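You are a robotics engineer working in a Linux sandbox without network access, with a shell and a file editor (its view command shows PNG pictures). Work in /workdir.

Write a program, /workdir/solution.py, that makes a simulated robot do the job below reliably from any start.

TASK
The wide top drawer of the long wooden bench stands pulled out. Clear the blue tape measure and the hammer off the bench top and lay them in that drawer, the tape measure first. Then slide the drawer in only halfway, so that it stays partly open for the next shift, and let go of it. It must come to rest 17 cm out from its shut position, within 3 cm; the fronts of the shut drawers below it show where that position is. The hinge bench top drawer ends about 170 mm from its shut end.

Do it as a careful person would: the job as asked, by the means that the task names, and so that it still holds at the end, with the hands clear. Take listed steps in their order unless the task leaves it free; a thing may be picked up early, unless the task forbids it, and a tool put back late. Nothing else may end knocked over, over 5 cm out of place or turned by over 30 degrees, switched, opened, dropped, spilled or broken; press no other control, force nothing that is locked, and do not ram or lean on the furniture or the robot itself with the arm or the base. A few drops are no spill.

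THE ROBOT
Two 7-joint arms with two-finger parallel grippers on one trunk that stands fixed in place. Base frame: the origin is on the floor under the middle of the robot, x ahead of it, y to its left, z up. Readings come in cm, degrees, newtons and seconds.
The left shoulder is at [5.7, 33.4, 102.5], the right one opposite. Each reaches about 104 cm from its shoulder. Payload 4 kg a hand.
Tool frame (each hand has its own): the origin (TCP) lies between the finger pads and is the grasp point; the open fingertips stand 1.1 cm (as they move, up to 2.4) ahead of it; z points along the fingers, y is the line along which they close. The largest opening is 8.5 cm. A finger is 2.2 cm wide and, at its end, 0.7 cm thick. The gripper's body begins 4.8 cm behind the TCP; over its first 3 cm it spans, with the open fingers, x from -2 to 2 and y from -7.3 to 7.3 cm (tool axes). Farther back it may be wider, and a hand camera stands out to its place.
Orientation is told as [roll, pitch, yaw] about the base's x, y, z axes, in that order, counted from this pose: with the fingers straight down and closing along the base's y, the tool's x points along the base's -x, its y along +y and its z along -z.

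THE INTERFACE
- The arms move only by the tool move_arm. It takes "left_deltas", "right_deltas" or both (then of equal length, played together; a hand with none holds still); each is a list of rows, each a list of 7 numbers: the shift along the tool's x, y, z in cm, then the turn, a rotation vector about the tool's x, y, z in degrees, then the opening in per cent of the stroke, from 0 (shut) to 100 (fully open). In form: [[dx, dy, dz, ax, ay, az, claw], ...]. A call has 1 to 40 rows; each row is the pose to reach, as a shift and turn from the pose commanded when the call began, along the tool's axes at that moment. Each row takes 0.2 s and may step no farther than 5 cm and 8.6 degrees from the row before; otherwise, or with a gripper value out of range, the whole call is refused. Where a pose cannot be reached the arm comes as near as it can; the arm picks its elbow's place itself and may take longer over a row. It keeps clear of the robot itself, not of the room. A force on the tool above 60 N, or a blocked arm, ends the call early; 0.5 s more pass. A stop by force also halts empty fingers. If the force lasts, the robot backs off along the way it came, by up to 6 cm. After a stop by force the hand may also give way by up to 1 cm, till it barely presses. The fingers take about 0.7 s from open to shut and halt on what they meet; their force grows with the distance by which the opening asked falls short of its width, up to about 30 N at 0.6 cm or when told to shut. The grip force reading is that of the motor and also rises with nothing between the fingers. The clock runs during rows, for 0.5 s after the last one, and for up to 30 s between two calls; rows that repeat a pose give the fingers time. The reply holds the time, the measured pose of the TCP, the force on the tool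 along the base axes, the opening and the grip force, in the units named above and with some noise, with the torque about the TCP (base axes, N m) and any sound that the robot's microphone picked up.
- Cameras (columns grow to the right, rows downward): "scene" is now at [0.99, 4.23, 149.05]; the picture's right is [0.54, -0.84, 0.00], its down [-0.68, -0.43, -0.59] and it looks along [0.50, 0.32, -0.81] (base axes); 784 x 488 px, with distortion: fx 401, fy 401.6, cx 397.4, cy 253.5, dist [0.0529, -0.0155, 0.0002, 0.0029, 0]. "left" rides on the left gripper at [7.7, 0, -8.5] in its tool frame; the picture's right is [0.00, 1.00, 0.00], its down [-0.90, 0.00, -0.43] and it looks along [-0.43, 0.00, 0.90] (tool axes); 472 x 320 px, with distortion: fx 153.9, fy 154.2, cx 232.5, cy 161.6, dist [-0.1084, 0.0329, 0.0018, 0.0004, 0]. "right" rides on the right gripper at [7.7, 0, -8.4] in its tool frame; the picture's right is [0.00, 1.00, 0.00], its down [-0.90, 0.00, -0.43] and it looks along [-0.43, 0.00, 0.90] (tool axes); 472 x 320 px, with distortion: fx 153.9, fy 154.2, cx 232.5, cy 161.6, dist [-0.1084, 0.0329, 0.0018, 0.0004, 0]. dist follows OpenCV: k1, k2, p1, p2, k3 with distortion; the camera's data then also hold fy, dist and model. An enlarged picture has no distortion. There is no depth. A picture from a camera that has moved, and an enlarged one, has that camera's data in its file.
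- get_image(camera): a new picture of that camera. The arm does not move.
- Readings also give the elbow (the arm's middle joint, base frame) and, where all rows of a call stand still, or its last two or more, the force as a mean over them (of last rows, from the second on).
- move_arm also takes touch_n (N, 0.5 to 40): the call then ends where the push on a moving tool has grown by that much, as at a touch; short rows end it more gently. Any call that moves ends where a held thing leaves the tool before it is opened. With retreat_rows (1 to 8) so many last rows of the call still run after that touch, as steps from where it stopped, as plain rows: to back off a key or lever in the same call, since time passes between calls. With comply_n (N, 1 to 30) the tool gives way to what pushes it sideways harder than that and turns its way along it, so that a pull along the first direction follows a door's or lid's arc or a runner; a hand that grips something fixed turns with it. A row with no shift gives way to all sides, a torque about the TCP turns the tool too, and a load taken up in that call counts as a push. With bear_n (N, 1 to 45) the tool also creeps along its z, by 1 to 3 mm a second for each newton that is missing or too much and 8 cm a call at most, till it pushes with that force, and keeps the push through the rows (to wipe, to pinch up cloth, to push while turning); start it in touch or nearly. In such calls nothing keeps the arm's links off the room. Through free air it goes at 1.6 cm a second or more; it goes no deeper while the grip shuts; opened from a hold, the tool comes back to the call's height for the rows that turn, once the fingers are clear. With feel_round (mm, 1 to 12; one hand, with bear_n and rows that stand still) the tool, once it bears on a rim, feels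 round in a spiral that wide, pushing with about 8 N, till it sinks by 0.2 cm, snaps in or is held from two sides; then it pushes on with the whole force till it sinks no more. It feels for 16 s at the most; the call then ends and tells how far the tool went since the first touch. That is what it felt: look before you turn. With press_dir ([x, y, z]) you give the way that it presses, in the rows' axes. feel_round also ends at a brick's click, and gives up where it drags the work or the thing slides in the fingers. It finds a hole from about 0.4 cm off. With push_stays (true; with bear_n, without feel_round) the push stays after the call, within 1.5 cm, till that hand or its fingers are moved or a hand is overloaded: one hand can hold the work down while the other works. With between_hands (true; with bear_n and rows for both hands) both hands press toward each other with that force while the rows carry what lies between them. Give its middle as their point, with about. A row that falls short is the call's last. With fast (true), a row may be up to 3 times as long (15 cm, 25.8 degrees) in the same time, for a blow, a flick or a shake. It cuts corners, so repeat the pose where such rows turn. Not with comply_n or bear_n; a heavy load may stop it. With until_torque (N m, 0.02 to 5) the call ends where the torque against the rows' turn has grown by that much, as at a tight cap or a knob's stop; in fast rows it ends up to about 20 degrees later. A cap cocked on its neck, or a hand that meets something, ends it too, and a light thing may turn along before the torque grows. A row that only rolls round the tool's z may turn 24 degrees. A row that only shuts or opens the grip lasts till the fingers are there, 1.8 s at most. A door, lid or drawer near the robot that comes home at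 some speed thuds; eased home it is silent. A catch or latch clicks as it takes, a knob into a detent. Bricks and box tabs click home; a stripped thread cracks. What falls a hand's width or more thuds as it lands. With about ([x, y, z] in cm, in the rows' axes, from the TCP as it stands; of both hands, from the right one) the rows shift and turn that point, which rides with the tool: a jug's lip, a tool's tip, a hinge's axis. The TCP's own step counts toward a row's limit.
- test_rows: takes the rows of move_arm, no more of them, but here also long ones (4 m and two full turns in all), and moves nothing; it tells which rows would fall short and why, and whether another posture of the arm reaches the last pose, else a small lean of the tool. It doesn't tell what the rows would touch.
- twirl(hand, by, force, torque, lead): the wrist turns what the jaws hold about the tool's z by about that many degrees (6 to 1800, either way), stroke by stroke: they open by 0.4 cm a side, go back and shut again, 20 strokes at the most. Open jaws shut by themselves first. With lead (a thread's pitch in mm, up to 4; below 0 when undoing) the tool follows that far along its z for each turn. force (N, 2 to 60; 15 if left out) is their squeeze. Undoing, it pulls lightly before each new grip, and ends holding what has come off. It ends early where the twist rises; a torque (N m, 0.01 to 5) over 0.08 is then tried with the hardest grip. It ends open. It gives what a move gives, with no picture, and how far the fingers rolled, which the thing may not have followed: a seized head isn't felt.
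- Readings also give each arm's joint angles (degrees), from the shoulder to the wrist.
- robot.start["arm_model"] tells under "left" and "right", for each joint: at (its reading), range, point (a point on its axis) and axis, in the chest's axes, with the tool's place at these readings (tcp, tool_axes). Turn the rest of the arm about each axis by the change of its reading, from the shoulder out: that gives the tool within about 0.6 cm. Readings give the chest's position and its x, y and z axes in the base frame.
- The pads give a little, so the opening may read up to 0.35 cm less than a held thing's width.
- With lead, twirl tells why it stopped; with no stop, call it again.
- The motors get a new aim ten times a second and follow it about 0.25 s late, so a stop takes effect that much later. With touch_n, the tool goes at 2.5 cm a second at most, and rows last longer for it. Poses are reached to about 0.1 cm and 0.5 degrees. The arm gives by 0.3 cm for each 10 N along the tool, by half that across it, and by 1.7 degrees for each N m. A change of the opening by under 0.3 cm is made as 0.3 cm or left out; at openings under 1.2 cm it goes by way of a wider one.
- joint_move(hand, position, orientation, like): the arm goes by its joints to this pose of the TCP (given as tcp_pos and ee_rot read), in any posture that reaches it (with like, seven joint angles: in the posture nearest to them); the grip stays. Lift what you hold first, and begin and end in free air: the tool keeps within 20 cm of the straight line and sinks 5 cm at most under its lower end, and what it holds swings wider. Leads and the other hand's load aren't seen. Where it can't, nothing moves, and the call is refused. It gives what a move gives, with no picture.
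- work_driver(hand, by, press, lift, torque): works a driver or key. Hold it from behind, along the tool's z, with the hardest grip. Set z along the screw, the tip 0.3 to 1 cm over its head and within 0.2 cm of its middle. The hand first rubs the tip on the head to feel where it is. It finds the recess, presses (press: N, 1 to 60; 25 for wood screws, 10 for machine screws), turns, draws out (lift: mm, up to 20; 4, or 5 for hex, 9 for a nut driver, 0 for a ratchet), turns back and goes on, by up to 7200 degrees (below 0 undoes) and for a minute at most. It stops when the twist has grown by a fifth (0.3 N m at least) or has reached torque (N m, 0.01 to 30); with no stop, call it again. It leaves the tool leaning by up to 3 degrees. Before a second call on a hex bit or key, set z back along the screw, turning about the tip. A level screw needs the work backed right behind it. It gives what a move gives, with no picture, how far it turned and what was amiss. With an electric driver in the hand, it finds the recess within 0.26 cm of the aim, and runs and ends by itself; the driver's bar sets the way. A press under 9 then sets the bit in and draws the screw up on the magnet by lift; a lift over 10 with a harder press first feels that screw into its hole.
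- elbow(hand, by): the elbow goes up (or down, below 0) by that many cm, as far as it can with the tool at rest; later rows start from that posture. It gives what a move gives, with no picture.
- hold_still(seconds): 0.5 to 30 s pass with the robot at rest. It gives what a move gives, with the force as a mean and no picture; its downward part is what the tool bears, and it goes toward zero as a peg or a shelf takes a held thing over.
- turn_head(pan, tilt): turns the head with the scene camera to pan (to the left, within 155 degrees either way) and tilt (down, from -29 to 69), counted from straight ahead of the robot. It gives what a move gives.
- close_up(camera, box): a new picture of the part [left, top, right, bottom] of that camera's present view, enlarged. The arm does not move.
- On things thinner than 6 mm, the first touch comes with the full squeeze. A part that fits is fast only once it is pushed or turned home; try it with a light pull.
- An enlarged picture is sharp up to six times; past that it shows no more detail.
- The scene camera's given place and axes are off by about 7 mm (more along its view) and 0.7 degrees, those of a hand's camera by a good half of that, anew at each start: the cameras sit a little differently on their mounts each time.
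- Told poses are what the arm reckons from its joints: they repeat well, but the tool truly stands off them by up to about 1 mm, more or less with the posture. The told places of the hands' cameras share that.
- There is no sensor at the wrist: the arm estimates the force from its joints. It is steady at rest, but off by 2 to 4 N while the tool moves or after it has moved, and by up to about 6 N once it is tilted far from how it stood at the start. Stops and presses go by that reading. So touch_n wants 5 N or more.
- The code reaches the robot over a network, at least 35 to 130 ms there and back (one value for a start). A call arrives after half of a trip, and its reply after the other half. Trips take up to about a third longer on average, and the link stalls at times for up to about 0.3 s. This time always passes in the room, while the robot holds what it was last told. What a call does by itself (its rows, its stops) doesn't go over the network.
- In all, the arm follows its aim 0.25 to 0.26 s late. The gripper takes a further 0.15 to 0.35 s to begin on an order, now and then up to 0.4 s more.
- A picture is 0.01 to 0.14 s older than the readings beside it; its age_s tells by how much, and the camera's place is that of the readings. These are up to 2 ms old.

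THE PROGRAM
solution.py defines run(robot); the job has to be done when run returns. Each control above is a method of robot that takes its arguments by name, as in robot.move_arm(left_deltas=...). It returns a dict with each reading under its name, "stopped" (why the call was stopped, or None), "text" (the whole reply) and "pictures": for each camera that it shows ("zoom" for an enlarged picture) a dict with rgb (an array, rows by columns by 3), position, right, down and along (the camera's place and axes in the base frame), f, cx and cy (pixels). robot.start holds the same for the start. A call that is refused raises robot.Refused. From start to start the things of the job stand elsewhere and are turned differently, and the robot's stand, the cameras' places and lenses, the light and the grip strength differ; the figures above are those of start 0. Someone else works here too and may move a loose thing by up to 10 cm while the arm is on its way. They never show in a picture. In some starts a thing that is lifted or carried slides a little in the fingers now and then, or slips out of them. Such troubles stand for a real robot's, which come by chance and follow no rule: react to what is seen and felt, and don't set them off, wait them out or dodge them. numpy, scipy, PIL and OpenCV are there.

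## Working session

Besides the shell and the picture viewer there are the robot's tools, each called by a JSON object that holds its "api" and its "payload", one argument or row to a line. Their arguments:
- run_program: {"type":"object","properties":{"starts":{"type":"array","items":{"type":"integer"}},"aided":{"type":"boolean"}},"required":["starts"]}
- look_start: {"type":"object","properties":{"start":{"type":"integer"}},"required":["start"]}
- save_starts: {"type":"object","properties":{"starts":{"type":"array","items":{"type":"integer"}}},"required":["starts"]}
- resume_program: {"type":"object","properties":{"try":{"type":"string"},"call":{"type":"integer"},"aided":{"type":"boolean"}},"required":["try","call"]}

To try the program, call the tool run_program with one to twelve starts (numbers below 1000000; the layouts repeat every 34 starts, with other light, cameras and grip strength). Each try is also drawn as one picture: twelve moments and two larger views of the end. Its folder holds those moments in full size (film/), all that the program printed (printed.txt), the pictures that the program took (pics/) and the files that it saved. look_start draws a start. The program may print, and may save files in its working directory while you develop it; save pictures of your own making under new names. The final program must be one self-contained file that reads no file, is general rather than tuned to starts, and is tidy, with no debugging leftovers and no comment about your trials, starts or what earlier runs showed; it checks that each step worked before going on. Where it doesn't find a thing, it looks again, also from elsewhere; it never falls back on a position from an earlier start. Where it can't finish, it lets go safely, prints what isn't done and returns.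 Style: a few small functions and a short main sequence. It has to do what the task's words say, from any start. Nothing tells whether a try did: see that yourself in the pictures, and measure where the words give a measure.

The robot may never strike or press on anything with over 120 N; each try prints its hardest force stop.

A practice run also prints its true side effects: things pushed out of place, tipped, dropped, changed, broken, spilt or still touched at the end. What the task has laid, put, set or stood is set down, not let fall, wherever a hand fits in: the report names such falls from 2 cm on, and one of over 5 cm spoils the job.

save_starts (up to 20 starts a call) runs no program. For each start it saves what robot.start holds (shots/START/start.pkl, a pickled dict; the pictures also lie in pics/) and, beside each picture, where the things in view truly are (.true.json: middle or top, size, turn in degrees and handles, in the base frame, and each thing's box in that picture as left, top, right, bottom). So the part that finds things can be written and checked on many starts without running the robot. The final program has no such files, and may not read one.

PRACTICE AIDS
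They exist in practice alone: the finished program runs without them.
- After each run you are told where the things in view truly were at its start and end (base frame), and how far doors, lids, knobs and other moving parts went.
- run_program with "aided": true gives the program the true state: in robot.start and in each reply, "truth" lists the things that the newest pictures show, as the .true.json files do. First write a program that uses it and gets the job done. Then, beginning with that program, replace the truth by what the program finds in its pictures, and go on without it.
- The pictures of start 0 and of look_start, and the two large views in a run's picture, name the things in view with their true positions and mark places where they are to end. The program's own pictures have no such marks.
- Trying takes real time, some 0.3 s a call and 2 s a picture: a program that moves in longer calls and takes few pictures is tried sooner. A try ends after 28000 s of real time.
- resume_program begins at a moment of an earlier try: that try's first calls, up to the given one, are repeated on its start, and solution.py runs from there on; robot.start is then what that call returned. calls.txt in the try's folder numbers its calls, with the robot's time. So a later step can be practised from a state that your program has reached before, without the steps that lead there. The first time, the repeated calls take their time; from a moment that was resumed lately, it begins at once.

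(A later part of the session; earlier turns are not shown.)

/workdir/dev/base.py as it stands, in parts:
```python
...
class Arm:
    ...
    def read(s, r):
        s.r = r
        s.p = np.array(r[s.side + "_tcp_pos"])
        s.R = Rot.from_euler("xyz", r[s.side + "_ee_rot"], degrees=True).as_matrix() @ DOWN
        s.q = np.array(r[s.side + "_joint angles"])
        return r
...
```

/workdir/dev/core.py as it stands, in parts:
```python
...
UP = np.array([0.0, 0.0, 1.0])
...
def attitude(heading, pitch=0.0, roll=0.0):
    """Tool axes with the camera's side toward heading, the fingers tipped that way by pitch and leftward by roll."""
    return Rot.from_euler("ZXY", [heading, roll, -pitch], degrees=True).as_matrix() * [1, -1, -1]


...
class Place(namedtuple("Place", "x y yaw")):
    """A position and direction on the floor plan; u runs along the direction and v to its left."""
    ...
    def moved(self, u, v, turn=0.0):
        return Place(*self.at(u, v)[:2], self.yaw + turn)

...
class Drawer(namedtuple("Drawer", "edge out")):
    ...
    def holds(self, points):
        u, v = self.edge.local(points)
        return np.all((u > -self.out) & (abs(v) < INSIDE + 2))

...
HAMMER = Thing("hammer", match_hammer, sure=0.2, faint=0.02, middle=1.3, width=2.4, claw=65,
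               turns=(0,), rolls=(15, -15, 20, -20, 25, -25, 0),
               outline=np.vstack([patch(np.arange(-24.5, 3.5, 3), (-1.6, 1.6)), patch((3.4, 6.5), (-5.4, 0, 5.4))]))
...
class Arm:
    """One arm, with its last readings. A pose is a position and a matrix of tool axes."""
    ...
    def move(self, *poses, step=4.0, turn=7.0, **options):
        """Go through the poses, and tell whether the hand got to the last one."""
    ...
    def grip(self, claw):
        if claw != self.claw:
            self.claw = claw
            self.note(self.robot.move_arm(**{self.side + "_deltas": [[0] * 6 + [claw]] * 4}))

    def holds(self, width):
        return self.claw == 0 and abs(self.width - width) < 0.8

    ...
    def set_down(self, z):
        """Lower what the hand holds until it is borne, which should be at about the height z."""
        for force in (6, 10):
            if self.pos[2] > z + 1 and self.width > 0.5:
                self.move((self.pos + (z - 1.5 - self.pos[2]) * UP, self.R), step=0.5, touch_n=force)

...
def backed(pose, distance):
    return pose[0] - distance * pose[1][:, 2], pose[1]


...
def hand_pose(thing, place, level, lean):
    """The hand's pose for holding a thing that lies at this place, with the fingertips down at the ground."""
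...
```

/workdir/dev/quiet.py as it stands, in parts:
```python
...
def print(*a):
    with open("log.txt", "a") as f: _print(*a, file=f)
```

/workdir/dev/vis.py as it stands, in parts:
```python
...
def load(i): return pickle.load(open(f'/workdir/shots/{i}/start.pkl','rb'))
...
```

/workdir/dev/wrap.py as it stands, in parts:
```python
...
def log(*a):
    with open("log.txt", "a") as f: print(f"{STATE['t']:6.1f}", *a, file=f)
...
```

View /workdir/runs/031_start40/film.png

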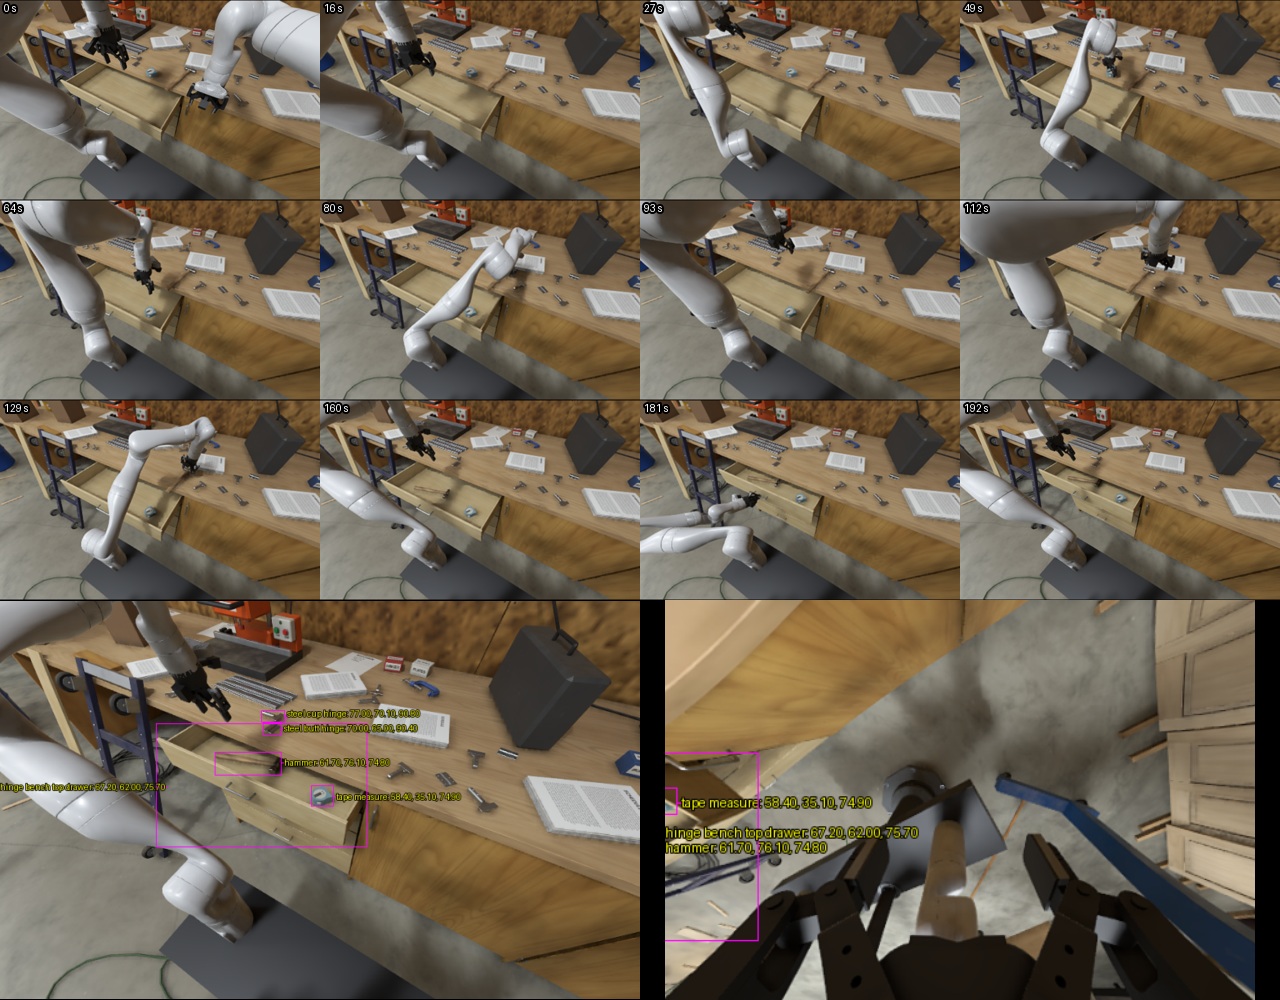

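```bash
cd /workdir/dev; cat > qs.py <<'EOF'
import sys,glob,re,numpy as np
for d in sorted(sum((glob.glob(f'/workdir/runs/{p}*') for p in sys.argv[1:]),[])):
    Q=np.array([eval(re.search(r' q(\[.*?\])',l).group(1)) for l in open(d+'/log.txt') if re.search(r' q\[',l)])
    print(d.split('/')[-1],Q.min(0).tolist(),Q.max(0).tolist())
EOF
python3 qs.py 029 031; grep " [lr] n" ../runs/031_start40/log.txt | sed -e 's/F\[.*w /w /' | cut -c1-110 | sed -n '30,70p'; python3 -c "
import pickle
s=pickle.load(open('/workdir/shots/0/start.pkl','rb'))
print([j['range'] for j in s['arm_model']['left']['joints']] if 'joints' in s['arm_model']['left'] else s['arm_model']['left'])"
```

```text
029_start15 [-91, -7, -30, 33, -104, 14, -62] [15, 59, 14, 129, 10, 93, 117]
029_start16 [-104, -7, -21, 51, -91, 18, 4] [-17, 45, 14, 125, 16, 93, 135]
029_start17 [-113, -7, -38, 44, -92, 26, 0] [10, 53, 14, 127, 20, 93, 134]
029_start2 [-100, -7, -28, 40, -109, 15, 4] [-1, 56, 12, 136, 21, 93, 128]
029_start26 [-87, -7, -4, 26, -102, 20, -68] [23, 58, 22, 128, 10, 98, 78]
029_start27 [-91, -7, -19, 46, -94, 18, -58] [6, 51, 32, 126, 22, 93, 134]
029_start28 [-82, -7, -18, 25, -96, 26, -49] [13, 50, 46, 127, 13, 106, 132]
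029_start29 [-110, -7, -40, 41, -113, 21, -27] [12, 53, 9, 135, 20, 93, 127]
029_start3 [-109, -7, -22, 71, -77, 34, 4] [-22, 53, 13, 119, 10, 93, 150]
029_start30 [-106, -7, -25, 50, -109, 16, -36] [-8, 61, 21, 135, 20, 93, 125]
029_start6 [-128, -7, -47, 47, -111, 21, -7] [12, 66, 9, 133, 23, 93, 127]
029_start9 [-42, -7, -56, 32, -59, -5, -162] [32, 57, 8, 124, 49, 102, 29]
031_start34 [-121, -28, -120, 26, -130, -111, -39] [37, 65, 66, 138, 31, 94, 175]
031_start37 [-134, -48, -52, 34, -49, 19, -20] [18, 54, 68, 132, 6, 94, 166]
031_start40 [-52, -89, -20, 41, -56, -16, -40] [174, 56, 125, 139, 75, 93, 82]
031_start43 [-162, -52, -149, 30, -97, 10, -169] [29, 59, 6, 127, 63, 105, 89]
 101.7    l n9 [54.9, 78.1, 115.0] a[0,30,-0] w 8.48 q[-36, 40, 47, 44, -56, 92, 64] 
 106.4    l n5 [41.8, 78.1, 104.8] a[1,15,0] w 8.48 q[-31, 37, 54, 67, -44, 86, 80] 
 112.3    l n17 [55.2, 13.1, 115.0] a[0,30,0] w 8.48 q[60, 12, 38, 84, 6, 60, -27] 
 117.8    l n12 [29.7, 48.0, 104.3] a[0,45,-0] w 8.48 q[44, -65, 35, 139, 50, 58, -26] 
 121.8    l n7 [55.2, 43.1, 115.0] a[0,30,0] w 8.48 q[99, -30, 80, 91, 40, 67, -21] 
 127.0    l n11 [75.5, 22.3, 97.2] a[-8,15,15] w 8.48 q[174, -60, 114, 50, 73, 87, -28] 
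 129.2    l n4 [75.6, 22.4, 97.3] a[-8,15,15] w 5.6 q[174, -60, 114, 50, 73, 87, -28] 
 132.0    l n11 [77.1, 23.3, 93.0] a[-8,15,15] w 5.6 q[173, -64, 115, 50, 75, 84, -28] 
 134.2    l n4 [77.1, 23.2, 93.0] a[-8,15,15] w 2.48 q[173, -64, 115, 50, 75, 84, -28] 
 142.7    l n40 [47.8, 67.5, 97.1] a[-74,15,15] w 2.16 q[91, -70, 78, 82, 59, 86, 78] 
 145.3    l n10 [47.8, 67.5, 78.6] a[-75,15,15] w 2.16 q[90, -84, 90, 94, 74, 71, 76] 
 146.5    l n8 [47.8, 67.5, 77.8] a[-75,15,15] w lies on the row's line, as far along as the tool got"]
 147.7    l n7 [47.8, 67.5, 77.7] a[-75,15,16] w lies on the row's line, as far along as the tool got"]
 149.6    l n4 [47.8, 67.5, 77.7] a[-75,15,15] w 5.53 q[90, -85, 91, 93, 75, 70, 76] 
 151.4    l n6 [45.3, 69.0, 100.0] a[-75,15,15] w 5.53 q[88, -67, 76, 79, 57, 90, 82] 
 153.1    l n4 [45.4, 68.9, 100.0] a[-75,15,15] w 8.52 q[89, -67, 76, 79, 57, 90, 82] 
 155.9    l n11 [41.9, 48.1, 104.9] a[1,15,0] w 8.52 q[80, -31, 76, 107, 34, 67, -12] 
 159.6    l n5 [44.9, 63.1, 109.9] a[0,15,-0] w 8.52 q[88, -40, 88, 81, 39, 83, 7] 
 164.8    l n21 [16.5, 61.8, 83.5] a[90,0,-65] w 8.52 q[10, -88, 109, 129, 31, 37, -6] 
 166.9    l n4 [16.5, 61.8, 83.6] a[90,0,-65] w 3.8 q[11, -88, 109, 129, 31, 37, -6] 
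 171.1    l n3 [24.6, 61.9, 79.7] a[90,0,-65] w 3.8 q[25, -89, 119, 133, 37, 17, -10] 
 173.8    l n4 [24.5, 61.9, 79.6] a[91,-1,-65] w 0.96 q[25, -89, 119, 133, 37, 17, -10] 
 180.8    l n32 [40.3, 61.9, 79.6] a[91,-1,-65] w 0.96 q[58, -84, 125, 134, 30, -16, -16] 
 183.9    l n4 [40.3, 61.9, 79.5] a[89,1,-65] w 3.83 q[58, -84, 125, 134, 30, -15, -16] 
 186.0    l n7 [33.0, 61.9, 100.2] a[90,1,-65] w 3.83 q[34, -63, 88, 135, 14, 15, -30] 
 187.9    l n4 [33.0, 61.9, 100.3] a[90,1,-65] w 8.52 q[34, -63, 88, 135, 14, 16, -30] 
 191.7    l n16 [45.0, 63.1, 110.1] a[0,15,-0] w 8.52 q[88, -41, 87, 81, 40, 84, 6] 
{'at': [-34.47, -2.03, -3.49, 88.88, -0.13, 93.18, -149.0], 'range': [[-175.0, 175.0], [-126.0, 126.0], [-175.0, 175.0], [2.0, 145.0], [-175.0, 175.0], [-117.0, 117.0], [-175.0, 175.0]], 'point': [[6.0, 33.0, -12.84], [5.7, 33.44, 0.0], [4.72, 33.55, 21.02], [4.44, 32.58, 42.05], [22.61, 42.75, 43.19], [31.69, 48.17, 43.77], [31.69, 48.15, 27.02]], 'axis': [[0.0, 0.0, -1.0], [-0.566, 0.8244, 0.0], [-0.0291, -0.02, 0.9994], [-0.5148, 0.8573, 0.0022], [0.8561, 0.5139, 0.0548], [-0.5147, 0.8574, -0.0001], [-0.0005, -0.0004, -1.0]], 'slides': [False, False, False, False, False, False, False], 'tcp': [31.68, 48.15, 12.82], 'tool_axes': [[-1.0, 0.0004, 0.0005], [0.0004, 1.0, -0.0004], [-0.0005, -0.0004, -1.0]]}
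```

```bash
cd /workdir/dev; cat > carry.py <<'EOF'
import sys,glob,re,numpy as np
name=sys.argv[1]
for d in sorted(sum((glob.glob(f'/workdir/runs/{p}*') for p in sys.argv[2:]),[])):
    L=open(d+'/log.txt').read().split('\n')
    for i,l in enumerate(L):
        if f'PICK {name}' in l and 'True' in l:
            out=[]
            for m in [L[i-1]]+L[i+1:i+7]:
                g=re.search(r'n(\d+) \[\S+ \S+ (\S+)\] a(\S+) F\[\S+ \S+ (\S+)\] T(\[.*?\]) w (\S+)',m)
                if not g: break
                if float(g.group(6))>(5 if name=='hammer' else 8): break
                out.append(f"z{g.group(2)} w{g.group(6)} F{g.group(4)}"+(' SLIP' if 'left the' in m else ''))
            print(d.split('/')[-1],re.search(r'a\[.*?\]',L[i-1]).group(0),' | '.join(out))
EOF
python3 carry.py hammer 029 031
```

```text
029_start15 a[-89,5,15] z93.0 w2.49 F0.8 | z78.6 w2.49 F-4.3 | z76.2 w2.49 F-2.9
029_start16 a[-82,0,15] z92.8 w2.45 F1.3 | z78.5 w2.45 F-2.8 | z76.0 w2.45 F-0.7
029_start17 a[-16,5,15] z93.0 w2.48 F1.4 | z95.3 w2.48 F-5.0 | z80.5 w0.0 F-0.4 SLIP
029_start2 a[-88,0,15] z92.8 w2.44 F-1.6 | z87.8 w2.44 F-5.8 | z78.6 w2.44 F-6.5 | z76.1 w2.44 F-4.7
029_start26 a[22,15,-15] z93.0 w2.48 F2.1 | z93.3 w2.31 F-4.1 | z78.6 w2.31 F-2.7 | z77.3 w2.31 F-0.4 | z77.0 w2.36 F-3.2
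029_start27 a[9,10,15] z92.9 w2.43 F1.4 | z91.6 w2.43 F-2.8 | z78.7 w2.43 F-3.0 | z76.3 w2.43 F-1.6
029_start28 a[14,5,15] z92.9 w2.45 F0.9 | z100.6 w0.0 F-0.5 SLIP
029_start28 a[15,5,15] z92.9 w2.45 F-0.3 | z82.4 w0.0 F0.4 SLIP
029_start29 a[15,10,15] z93.0 w2.48 F-0.6 | z99.2 w2.48 F-4.8 | z78.6 w2.48 F-6.5 | z76.2 w2.48 F-3.0
029_start3 a[-88,-0,15] z93.0 w2.44 F0.8 | z89.5 w2.44 F-4.7 | z78.4 w2.44 F-4.7 | z76.1 w2.44 F-2.5
029_start30 a[16,5,-15] z93.0 w2.44 F1.2 | z87.8 w2.44 F-6.2 | z78.6 w2.44 F-6.2 | z76.2 w2.44 F-4.3
029_start6 a[-14,15,15] z93.0 w2.48 F2.0 | z99.0 w2.2 F-4.4 | z78.7 w2.2 F-4.8 | z77.6 w2.2 F-4.5 | z77.5 w2.2 F-3.8
029_start9 a[-46,0,15] z92.8 w2.44 F2.0 | z82.1 w2.44 F-0.8 | z78.5 w2.44 F-1.5 | z76.3 w2.44 F-2.7
031_start34 a[-2,20,15] z93.2 w2.45 F4.0 | z80.6 w2.45 F-4.5 | z78.8 w2.45 F-5.3 | z76.4 w2.45 F-1.0
031_start37 a[-88,-0,15] z92.8 w2.43 F2.6 | z85.8 w2.43 F-2.2 | z78.5 w2.43 F-3.6 | z76.0 w2.43 F-1.4
031_start40 a[-13,15,15] z93.1 w2.44 F2.2 | z100.5 w0.0 F0.8 SLIP
031_start40 a[-8,15,15] z93.0 w2.48 F3.8 | z97.1 w2.16 F-1.8 | z78.6 w2.16 F-2.9 | z77.8 w2.16 F-3.1 | z77.7 w2.16 F-2.4
031_start43 a[-45,0,15] z92.9 w2.44 F2.0 | z84.1 w2.44 F-5.0 | z78.6 w2.44 F-5.8 | z76.1 w2.44 F-4.2
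```

```bash
cd /workdir/dev; sed -n 14,26p ../runs/029_start27/calls.txt | cut -c1-120; cat > exp6.py <<'EOF'

def ham(robot):
    for cam in ("left", "scene"):
        h = next((t for t in robot.get_image(camera=cam)["truth"] if t["name"] == "hammer"), None)
        if h: return h
def run(robot):
    arm = Arm(robot, "left"); arm.claw = 65
    for off, deeper, pitch, roll in CASES:
        h = ham(robot)
        if h["centre"][2] < 90: print("gone"); return
        place = Place(*h["centre"][:2], h["yaw"]).moved(off, 0)
        pos, R = hand_pose(HAMMER, place, 90, (0, pitch, roll)); pos = pos + deeper * R[:, 2]
        arm.move(backed((pos, R), 6), (pos, R), step=2); arm.grip(0)
        A = (np.array([70, 32, pos[2] + 8]), attitude(-15, pitch, roll)); B = (np.array([68, 48, pos[2] + 8]), attitude(-75, pitch, roll))
        out = [f"{arm.width}"]
        for k in range(7):
            poses = [(arm.pos + 8 * UP, arm.R), A] if k == 0 else [(A, B)[k % 2]]
            arm.move(*poses, step=2, turn=5)
            if not arm.holds(2.4): out.append("DROP"); break
            out.append(f"{arm.width}")
        else:
            h = ham(robot); out.append(f"tilt {h['tilt']} foot {h['foot_top_z'][0] - 98:.1f}")
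            arm.set_down(pos[2]); out.append(f"down {arm.pos[2] - pos[2]:.1f}")
        print(off, deeper, pitch, roll, " ".join(out))
        arm.grip(65); arm.move((arm.pos + 7 * UP, arm.R))
EOF
(cat core.py; echo "CASES=[(9.0,0,15,r) for r in (15,-15,10,20,0)]*4"; cat exp6.py) > ../solution.py
```

```text
14 47.3 s move_arm
15 51.6 s move_arm
16 51.7 s close_up
17 54.6 s move_arm
18 54.8 s close_up
19 59.8 s move_arm
20 59.9 s close_up
21 63.0 s move_arm
22 65.6 s move_arm
23 67.7 s move_arm
24 76.3 s move_arm
25 78.3 s move_arm
26 80.5 s move_arm
```

{"api": "resume_program", "payload": {
  "try": "029_start27",
  "call": 18,
  "aided": true
}}

```text
start 27: the program ran to its end; ended at 451 s after 193 calls; force stops 0; side effects: hammer was let fall 3 cm into its place; picture: runs/032_start27/film.png
truly, at the start (base frame, cm): tape measure middle [59.8, 51.6, 91.7], turned -120.0 degrees; hinge bench top drawer inside top [52.5, 67.0, 73.2], turned -90.0 degrees; hammer middle [64.8, 32.8, 91.5], turned 8.0 degrees; hinge bench top drawer middle [46.3, 67.0, 75.7], slid to 33.0 (shut 0.0, open 42.9); steel cup hinge middle [64.9, 15.0, 90.8], turned 153.0 degrees; steel cup hinge middle [65.1, -10.9, 90.8], turned 46.0 degrees; steel butt hinge middle [70.0, 0.0, 90.4], turned 47.0 degrees; steel butt hinge middle [65.0, 70.0, 90.4], turned 177.0 degrees
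truly, at the end (base frame, cm): tape measure middle [40.6, 38.6, 74.9], turned -119.0 degrees; hinge bench top drawer inside top [52.5, 67.0, 73.2], turned -90.0 degrees; hammer middle [60.6, 35.6, 91.5], turned -24.0 degrees; hinge bench top drawer middle [46.3, 67.0, 75.7], slid to 33.0 (shut 0.0, open 42.9); steel cup hinge middle [64.9, 15.0, 90.8], turned 153.0 degrees; stack of paper middle [95.0, 20.0, 91.2], turned -170.0 degrees; steel butt hinge middle [70.0, 0.0, 90.4], turned 47.0 degrees; steel cup hinge middle [104.9, 43.1, 90.8], turned 130.0 degrees; steel butt hinge middle [65.0, 70.0, 90.4], turned 177.0 degrees; steel cup hinge middle [84.8, -7.1, 90.8], turned -174.0 degrees; steel cup hinge middle [65.1, -10.9, 90.8], turned 46.0 degrees
truly, parts that move: hinge bench top drawer slides from 0 (shut) to 429 (open) mm: 330 at the start, 330 to 330 on the way, 330 at the end; hinge bench third drawer slides from 0 (shut) to 429 (open) mm: 0 at the start, 0 to 0 on the way, 0 at the end
9.0 0 15 15 2.32 DROP
9.0 0 15 -15 2.43 2.43 2.39 2.39 2.39 2.39 2.32 2.32 tilt 10 foot -1.7 down 0.9
9.0 0 15 10 2.49 2.49 2.43 2.43 2.43 2.43 2.43 2.43 tilt 5 foot -1.0 down 0.5
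9.0 0 15 20 0.0 DROP
9.0 0 15 0 2.43 2.43 2.43 2.43 2.43 2.43 2.43 2.43 tilt 0 foot -0.2 down 0.1
9.0 0 15 15 2.32 DROP
9.0 0 15 -15 2.43 DROP
9.0 0 15 10 2.49 2.39 2.39 2.39 2.39 2.39 2.39 2.39 tilt 9 foot -1.2 down 0.8
9.0 0 15 20 0.0 DROP
9.0 0 15 0 2.39 2.39 2.39 2.32 2.32 2.32 2.32 2.32 tilt 6 foot -2.4 down 1.0
9.0 0 15 15 2.36 DROP
9.0 0 15 -15 2.43 2.43 2.43 2.43 2.43 2.43 2.43 2.43 tilt 0 foot -0.1 down -0.0
9.0 0 15 10 2.49 2.43 2.43 2.43 2.39 2.39 2.39 2.39 tilt 9 foot -1.5 down 0.8
9.0 0 15 20 2.32 2.17 DROP
9.0 0 15 0 2.39 2.39 2.39 2.36 2.36 2.28 2.28 DROP
9.0 0 15 15 2.49 DROP
9.0 0 15 -15 2.43 DROP
9.0 0 15 10 2.49 2.49 2.49 2.39 2.39 2.39 2.36 2.32 tilt 15 foot -2.3 down 1.5
9.0 0 15 20 2.32 DROP
9.0 0 15 0 2.39 DROP
```

```bash
cd /workdir/runs; for d in 018_start22 019_start17 020_start4 021_start14 022_start17 023_start17 024_start17; do echo "== $d"; cut -c1-190 $d/printed.txt | head -14; done; for k in 3 4 5; do echo "--- exp$k"; head -30 ../dev/exp$k.py | cut -c1-170; done
```

```text
== 018_start22
grip 70.0 2.43 centre [-9.1 -0.1 -1. ] tilt 0 z rel [-3.   0.1] None
0 72.6 2.43 centre [-9.  -0.1 -0.8] tilt 1 z rel [-3.2  0.2] None
1 76.5 2.43 centre [-9.  -0.  -0.9] tilt 1 z rel [-3.4  0.3] None
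2 79.7 2.43 centre [-9.1  0.  -0.8] tilt 1 z rel [-3.4  0.3] None
3 82.9 2.43 centre [-9.1  0.  -0.8] tilt 1 z rel [-3.5  0.3] None
4 86.2 2.4 centre [-9.2  0.   0. ] tilt 6 z rel [-5.4  0.6] None
5 89.4 2.4 centre [-9.1  0.   0. ] tilt 6 z rel [-5.6  0.6] None
6 93.5 2.4 centre [-9.3  0.1  0.8] tilt 9 z rel [-7.1  0.8] None
7 95.4 0.0 centre [-10.5  -0.6   7. ] tilt 0 z rel [-11.   -7.9] stopped in row 6 (left hand): the held thing left the tool; the commanded pose is now the measured one
== 019_start17
8.5 0 10 2.37 t3 -3.3/0.7 | 2.23 t30 -7.9/11.0 | 2.28 t53 -9.8/17.3 | 2.28 t53 -9.8/17.3 | 2.28 t53 -9.8/17.3
7.5 0 10 DROP
10.5 0 10 2.48 t15 -9.9/1.3 | 2.48 t18 -11.2/1.5 | 2.48 t17 -11.2/1.6 | 2.48 t22 -13.5/1.3 | DROP
9.5 0 10 2.44 t1 -3.0/0.4 | 2.44 t0 -3.0/0.3 | 2.44 t0 -3.0/0.4 | 2.44 t2 -3.5/0.6 | 2.44 t3 -3.6/0.5
9.5 0.3 10 2.44 t0 -2.7/0.5 | 2.44 t1 -2.9/0.5 | 2.39 t11 -7.5/1.5 | 2.39 t10 -7.4/1.6 | 2.37 t15 -9.2/2.1
8.5 0.3 10 2.39 t1 -2.8/0.6 | 2.28 t19 -6.5/7.2 | 2.28 t30 -7.7/11.1 | 2.28 t30 -7.7/11.1 | 2.28 t31 -7.7/11.3
6.5 0 10 2.28 t1 -3.0/0.5 | 2.28 t1 -3.0/0.5 | 2.28 t1 -2.9/0.4 | 2.28 t38 -8.2/14.0 | 2.28 t41 -8.8/14.5
9.5 0 0 2.44 t1 -3.2/0.5 | 2.39 t4 -4.4/0.7 | 2.39 t4 -4.3/0.7 | 2.39 t4 -4.4/0.7 | 2.39 t4 -4.4/0.8
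== 020_start4
9.8 0 10 2.46 t1 -3.1/0.3 | 2.46 t1 -3.6/0.3 | 2.46 t2 -3.9/0.4 | 2.46 t2 -3.9/0.4 | 2.46 t3 -4.3/0.6
8.6 0 10 2.42 t1 -3.4/0.3 | 2.42 t1 -3.5/0.4 | 2.38 t2 -3.6/0.5 | 2.38 t2 -3.5/0.4 | 2.38 t2 -3.7/0.4
9.2 0 10 2.42 t1 -3.4/0.3 | 2.42 t1 -3.4/0.3 | 2.42 t1 -3.5/0.3 | 2.42 t2 -3.6/0.4 | 2.42 t1 -3.4/0.3
9.2 0 10 2.42 t1 -3.5/0.3 | 2.42 t2 -3.7/0.4 | 2.42 t2 -3.7/0.5 | 2.42 t2 -3.6/0.4 | 2.42 t2 -3.7/0.5
== 021_start14
9.8 0 10 2.43 t14 -9.5/1.4 | 2.43 t16 -10.3/1.6 | 2.43 t17 -10.5/1.6 | 2.43 t17 -10.8/1.6 | 2.43 t18 -11.0/1.8
8.6 0 10 2.4 t2 -3.7/0.5 | 2.37 t3 -3.8/0.6 | 2.37 t3 -3.7/0.6 | 2.37 t3 -3.6/0.6 | 2.37 t3 -3.6/0.6
9.2 0 10 2.43 t1 -3.6/0.3 | 2.4 t4 -4.3/0.6 | 2.4 t4 -4.5/0.8 | 2.4 t5 -4.8/0.7 | 2.4 t6 -5.2/0.8
9.2 0 10 2.4 t2 -3.9/0.4 | 2.4 t4 -4.4/0.5 | 2.4 t5 -4.8/0.7 | 2.4 t5 -4.9/0.7 | 2.4 t5 -5.2/0.7
== 022_start17
[{'name': 'hammer', 'centre': [42.9, 65.8, 74.2], 'size': [31.0, 10.6, 3.1], 'yaw': -102.0, 'tilt': 173, 'foot_top_z': [72.0, 76.5], 'handles': [[44.3, 72.7, 74.5]]}] taken
Place(x=np.float64(41.489999999999995), y=np.float64(55.730000000000004), yaw=np.float64(256.0)) 73.2
(0, 0, 0) Place(x=np.float64(40.449999999999996), y=np.float64(55.0), yaw=270)
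True
[{'name': 'hammer', 'centre': [42.1, 66.3, 74.2], 'size': [31.0, 10.6, 3.1], 'yaw': -103.0, 'tilt': 173, 'foot_top_z': [72.0, 76.5], 'handles': [[43.6, 73.1, 74.5]]}]
[40.43 55.03 78.36] 0.0
== 023_start17
{'name': 'hammer', 'centre': [41.3, 64.2, 74.8], 'size': [31.0, 10.6, 3.1], 'yaw': -91.0, 'tilt': 0, 'foot_top_z': [73.2, 76.3], 'handles': [[41.4, 71.1, 74.5]]} [41.38 55.17 75.57] 2.39 [-2
3 [41.45 55.27 78.43] 2.39 {'name': 'hammer', 'centre': [41.6, 64.3, 77.7], 'size': [31.0, 10.6, 3.1], 'yaw': -90.0, 'tilt': 1, 'foot_top_z': [76.0, 79.4], 'handles': [[41.7, 71.3, 77.4]]}
8 [41.47 55.18 83.62] 2.39 {'name': 'hammer', 'centre': [41.7, 64.2, 82.8], 'size': [31.0, 10.6, 3.1], 'yaw': -91.0, 'tilt': 0, 'foot_top_z': [81.2, 84.4], 'handles': [[41.8, 71.2, 82.5]]}
down [41.43 55.22 75.58]
== 024_start17
{'name': 'hammer', 'centre': [40.5, 64.1, 86.5], 'size': [31.0, 10.6, 3.1], 'yaw': -91.0, 'tilt': 1, 'foot_top_z': [84.8, 88.2], 'handles': [[40.6, 71.1, 86.2]]} [40.64 55.12 75.56] 2.44 [-1
3 [40.59 55.05 78.5 ] 2.44 {'name': 'hammer', 'centre': [40.9, 64.7, 77.7], 'size': [31.0, 10.6, 3.1], 'yaw': -91.0, 'tilt': 0, 'foot_top_z': [76.1, 79.3], 'handles': [[41.1, 71.7, 77.4]]}
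8 [40.7  55.13 83.5 ] 2.44 {'name': 'hammer', 'centre': [41.1, 64.7, 82.6], 'size': [31.0, 10.6, 3.1], 'yaw': -92.0, 'tilt': 0, 'foot_top_z': [80.9, 84.3], 'handles': [[41.3, 71.7, 82.3]]}
{'name': 'hammer', 'centre': [41.4, 64.6, 74.8], 'size': [31.0, 10.6, 3.1], 'yaw': -91.0, 'tilt': 0, 'foot_top_z': [73.2, 76.3], 'handles': [[41.6, 71.6, 74.5]]} [41.57 55.64 75.51] 2.39 [-1
3 [41.55 55.59 78.58] 2.39 {'name': 'hammer', 'centre': [41.7, 64.6, 77.8], 'size': [31.0, 10.6, 3.1], 'yaw': -91.0, 'tilt': 1, 'foot_top_z': [76.0, 79.5], 'handles': [[41.8, 71.6, 77.4]]}
8 [41.49 55.57 83.5 ] 2.39 {'name': 'hammer', 'centre': [41.7, 64.6, 82.7], 'size': [31.0, 10.6, 3.1], 'yaw': -91.0, 'tilt': 0, 'foot_top_z': [81.1, 84.4], 'handles': [[41.8, 71.6, 82.5]]}
down [41.59 55.6  77.66]
--- exp3

def show(robot, arm, r, tag):
    p = robot.get_image(camera="left")
    h = next((t for t in p["truth"] if t["name"] == "hammer"), None)
    if h:
        c, g = np.array(h["centre"]), np.array(h["handles"][0]); d = (c - g); d /= np.linalg.norm(d)
        print(tag, r["t"], arm.pos, arm.width, r["left_finger_force"], "centre", np.round(arm.R.T @ (c - arm.pos), 1), "tilt", h["tilt"], "z rel", np.round(np.array(h["fo
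def run(robot):
    global camera_shift
    camera_shift = lambda pic: 0.0
    robot.start.setdefault("pictures", {}).update(left=None, right=None)
    arms = [Arm(robot, "left"), Arm(robot, "right")]
    arm = arms[0]; arm.claw = 0
    show(robot, arm, robot.start, "grip")
    def go(d):
        rows = [[*(arm.R.T @ np.array(d)) * k / 4, 0, 0, 0, 0] for k in range(1, 5)]
        r = robot.move_arm(left_deltas=np.array(rows).tolist()); arm.note(r); show(robot, arm, r, "move"); return r["stopped"]
    go([0, 0, 6])
    for k in range(6):
        r = robot.hold_still(seconds=3); arm.note(r); show(robot, arm, r, "hold")
    for k in range(12):
        if go([0, 8 * (-1) ** k, 0]): break
--- exp4

def run(robot):
    global camera_shift
    camera_shift = lambda pic: 0.0
    robot.start.setdefault("pictures", {}).update(left=None, right=None)
    arms = [Arm(robot, "left"), Arm(robot, "right")]
    arm = arms[0]; arm.claw = 0
    arm.withdraw(65)
    drawer = Drawer(Place(54.8, 66.6, 0), 31.5)
    print(stow(arms, drawer, HAMMER, [Place(40.2, 38.9, 240)]))
--- exp5

def show(robot, arm, r, tag):
    p = robot.get_image(camera="left")
    h = next((t for t in p["truth"] if t["name"] == "hammer"), None)
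    if h:
        print(tag, r["t"], arm.width, "centre", np.round(arm.R.T @ (np.array(h["centre"]) - arm.pos), 1), "tilt", h["tilt"], "z rel", np.round(np.array(h["foot_top_z"]) -
def run(robot):
    global camera_shift
    camera_shift = lambda pic: 0.0
    robot.start.setdefault("pictures", {}).update(left=None, right=None)
    arms = [Arm(robot, "left"), Arm(robot, "right")]
    arm = arms[0]; arm.claw = 0
    show(robot, arm, robot.start, "grip")
    h, ro, p = Rot.from_matrix(arm.R * [1, -1, -1]).as_euler("ZXY", degrees=True)
    A = (arm.pos + 8 * UP, arm.R); B = (np.array([arm.pos[0] - 8, arm.pos[1] + 16, arm.pos[2] + 8]), attitude(h - 60, -p, ro))
    for k in range(16):
        steps = arm.path([(arm.pos, arm.R), (A, B)[k % 2]], 2, 5)
        rows = [[*arm.R.T @ (pos - arm.pos), *Rot.from_matrix(arm.R.T @ R).as_rotvec(degrees=True), 0] for pos, R in steps]
        r = robot.move_arm(left_deltas=np.array(rows).tolist()); arm.note(r); show(robot, arm, r, k)
        if r["stopped"]: break
```

```bash
cd /workdir/dev; cat > exp6.py <<'EOF'

def ham(robot):
    for cam in ("left", "scene"):
        h = next((t for t in robot.get_image(camera=cam)["truth"] if t["name"] == "hammer"), None)
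        if h: return h
def run(robot):
    arm = Arm(robot, "left"); arm.claw = 65; res = {}
    for case in CASES:
        off, deeper, pitch, roll, step = case
        h = ham(robot)
        if h["centre"][2] < 90: print("gone"); break
        place = Place(*h["centre"][:2], h["yaw"]).moved(off, 0)
        pos, R = hand_pose(HAMMER, place, 90, (0, pitch, roll)); pos = pos + deeper * R[:, 2]
        arm.move(backed((pos, R), 6), (pos, R), step=2); arm.grip(0)
        A = (np.array([66, 32, pos[2] + 5]), attitude(-15, pitch, roll)); B = (np.array([65, 48, pos[2] + 5]), attitude(-75, pitch, roll))
        w0 = arm.width
        for k in range(4):
            poses = [(arm.pos + 5 * UP, arm.R), A] if k == 0 else [B, A]
            arm.move(*poses, step=step, turn=min(2.5 * step, 8))
            if not arm.holds(2.4): out = f"{w0}>DROP{k}"; break
        else:
            w = arm.width; arm.set_down(pos[2]); out = f"{w0}>{w}/{arm.pos[2] - pos[2]:.1f}"
        res.setdefault(case, []).append(out)
        arm.grip(65); arm.move((arm.pos + 7 * UP, arm.R))
    for case, out in res.items(): print(case, "  ".join(out))
EOF
(cat core.py; echo "CASES=[(9.0,0,0,15,2),(9.0,0,0,-15,2),(9.0,0,5,15,2),(9.0,0,10,15,2),(9.0,0,0,10,2),(9.0,0,0,0,2),(9.0,0,-5,15,2),(9.0,0,10,10,2)]*5"; cat exp6.py) > ../solution.py
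```

```text
(no output)
```

{"api": "resume_program", "payload": {
  "try": "029_start27",
  "call": 18,
  "aided": true
}}

```text
start 27: the program ran to its end; ended at 1032 s after 361 calls; force stops 0; side effects: none; picture: runs/033_start27/film.png
truly, at the start (base frame, cm): tape measure middle [59.8, 51.6, 91.7], turned -120.0 degrees; hinge bench top drawer inside top [52.5, 67.0, 73.2], turned -90.0 degrees; hammer middle [64.8, 32.8, 91.5], turned 8.0 degrees; hinge bench top drawer middle [46.3, 67.0, 75.7], slid to 33.0 (shut 0.0, open 42.9); steel cup hinge middle [64.9, 15.0, 90.8], turned 153.0 degrees; steel cup hinge middle [65.1, -10.9, 90.8], turned 46.0 degrees; steel butt hinge middle [70.0, 0.0, 90.4], turned 47.0 degrees; steel butt hinge middle [65.0, 70.0, 90.4], turned 177.0 degrees
truly, at the end (base frame, cm): tape measure middle [40.6, 38.6, 74.9], turned -119.0 degrees; hinge bench top drawer inside top [52.5, 67.0, 73.2], turned -90.0 degrees; hammer middle [57.7, 34.8, 91.4], turned -16.0 degrees; hinge bench top drawer middle [46.3, 67.0, 75.7], slid to 33.0 (shut 0.0, open 42.9); steel cup hinge middle [64.9, 15.0, 90.8], turned 153.0 degrees; stack of paper middle [95.0, 20.0, 91.2], turned -170.0 degrees; steel butt hinge middle [70.0, 0.0, 90.4], turned 47.0 degrees; steel butt hinge middle [65.0, 70.0, 90.4], turned 177.0 degrees; steel cup hinge middle [104.9, 43.1, 90.8], turned 130.0 degrees; steel cup hinge middle [65.1, -10.9, 90.8], turned 46.0 degrees; steel cup hinge middle [84.8, -7.1, 90.8], turned -174.0 degrees; steel cup hinge middle [72.0, 75.1, 90.8], turned 91.0 degrees
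truly, parts that move: hinge bench top drawer slides from 0 (shut) to 429 (open) mm: 330 at the start, 330 to 330 on the way, 330 at the end
(9.0, 0, 0, 15, 2) 0.0>DROP0  2.43>2.43/0.1  2.43>DROP0  2.43>2.36/0.6  2.43>2.39/0.5
(9.0, 0, 0, -15, 2) 2.43>2.43/-0.1  2.43>2.43/0.3  2.43>DROP0  2.43>2.43/0.0  2.43>2.43/0.2
(9.0, 0, 5, 15, 2) 2.43>2.43/0.1  2.43>2.43/0.0  2.43>2.39/0.3  2.43>2.36/0.5  2.43>2.39/0.3
(9.0, 0, 10, 15, 2) 2.49>2.49/0.0  2.43>DROP0  2.43>2.49/0.3  2.43>2.43/0.4  2.43>DROP0
(9.0, 0, 0, 10, 2) 2.43>2.43/0.2  2.43>DROP0  2.43>2.43/0.4  2.43>2.39/0.6  2.43>DROP0
(9.0, 0, 0, 0, 2) 2.39>2.36/0.6  2.39>2.39/-0.0  2.39>2.39/0.3  2.39>2.36/0.6  2.39>2.36/0.6
(9.0, 0, -5, 15, 2) 2.43>2.17/1.3  2.43>2.39/0.4  2.43>DROP0  2.43>2.43/0.3  2.43>DROP0
(9.0, 0, 10, 10, 2) 2.49>2.39/0.5  2.49>2.49/-0.0  2.49>DROP0  2.49>2.43/0.4  2.49>2.39/0.7
```

```bash
cd /workdir/dev; python3 carry.py tape 029 031 011 012 | grep -v SLIP | awk '{print $1,$2,$3,$4,"->",$(NF-2),$(NF-1)}' | column -c 200
```

```text
bash: column: command not found
```

```bash
cd /workdir/dev; python3 carry.py hammer 011 012 | sed -e 's/ F[-0-9.]*//g' | cut -c1-130
```

```text
011_start1 a[90,-0,-10] z92.9 w2.45 | z82.4 w2.45 | z78.7 w2.45 | z76.0 w2.45
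011_start10 a[-92,-0,15] z93.1 w2.48 | z100.1 w0.0 SLIP
011_start10 a[-90,-0,15] z93.0 w2.51 | z78.8 w2.48 | z76.6 w2.48
011_start11 a[93,0,-10] z92.9 w2.44 | z100.8 w0.0 SLIP
011_start11 a[98,0,-10] z92.9 w2.48 | z84.2 w2.48 | z78.6 w2.48 | z76.1 w2.48
011_start12 a[90,5,-5] z92.9 w2.43 | z100.9 w2.43 | z78.6 w2.43 | z76.1 w2.43
011_start2 a[-92,0,15] z93.1 w2.44 | z86.3 w2.44 | z78.8 w2.44 | z76.3 w2.44
011_start4 a[-11,15,-0] z93.1 w2.42 | z87.6 w2.42 | z78.6 w2.42 | z76.3 w2.42
011_start5 a[-11,15,-0] z92.9 w2.45 | z87.9 w0.0 SLIP
011_start6 a[-6,15,0] z93.0 w2.4 | z87.7 w2.4 | z78.5 w2.4 | z76.2 w2.4
011_start7 a[1,15,0] z92.8 w2.44 | z100.2 w0.0 SLIP
011_start7 a[-1,15,0] z92.9 w2.44 | z91.5 w2.44 | z78.6 w2.44 | z76.1 w2.44
011_start8 a[-90,0,16] z93.3 w2.48 | z78.9 w2.48 | z76.6 w2.48
011_start9 a[137,5,-5] z93.0 w2.49 | z93.4 w2.44 | z78.6 w2.44 | z76.6 w2.44
012_start13 a[12,1,-0] z92.8 w2.41 | z97.0 w2.41 | z78.4 w2.41 | z76.0 w2.41
012_start14 a[4,16,0] z93.0 w2.4 | z91.4 w2.4 | z78.6 w2.4 | z76.4 w2.4
012_start16 a[95,10,-5] z93.0 w2.45 | z80.6 w2.45 | z78.7 w2.45 | z76.2 w2.45
012_start17 a[-17,10,0] z92.9 w2.44 | z99.2 w0.0 SLIP
012_start17 a[-12,10,0] z92.8 w2.44 | z100.9 w0.0 SLIP
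012_start18 a[-90,5,10] z93.0 w2.47 | z98.8 w0.0 SLIP
012_start18 a[-89,5,10] z93.0 w2.47 | z84.3 w2.47 | z78.7 w2.47 | z76.5 w2.47
012_start19 a[-92,10,10] z93.1 w2.48 | z84.4 w2.48 | z78.8 w2.48 | z76.3 w2.48
012_start20 a[-95,0,0] z92.7 w2.45 | z95.0 w2.45 | z78.4 w2.45 | z75.9 w2.45
012_start21 a[-91,-0,5] z92.8 w2.44 | z84.1 w2.44 | z78.5 w2.44 | z76.4 w2.44
012_start22 a[-12,15,-0] z93.0 w2.43 | z86.1 w2.43 | z78.6 w2.43 | z76.2 w2.43
012_start23 a[93,10,-5] z92.8 w2.39 | z84.4 w2.39 | z78.7 w2.39 | z76.0 w2.39
012_start24 a[-86,10,10] z93.1 w2.48 | z101.4 w0.0 SLIP
012_start24 a[-86,-0,10] z92.9 w2.48 | z80.6 w2.45 | z78.6 w2.45 | z76.9 w2.45
012_start25 a[-93,0,5] z92.8 w2.48 | z82.2 w2.48 | z78.6 w2.48 | z76.0 w2.48
```

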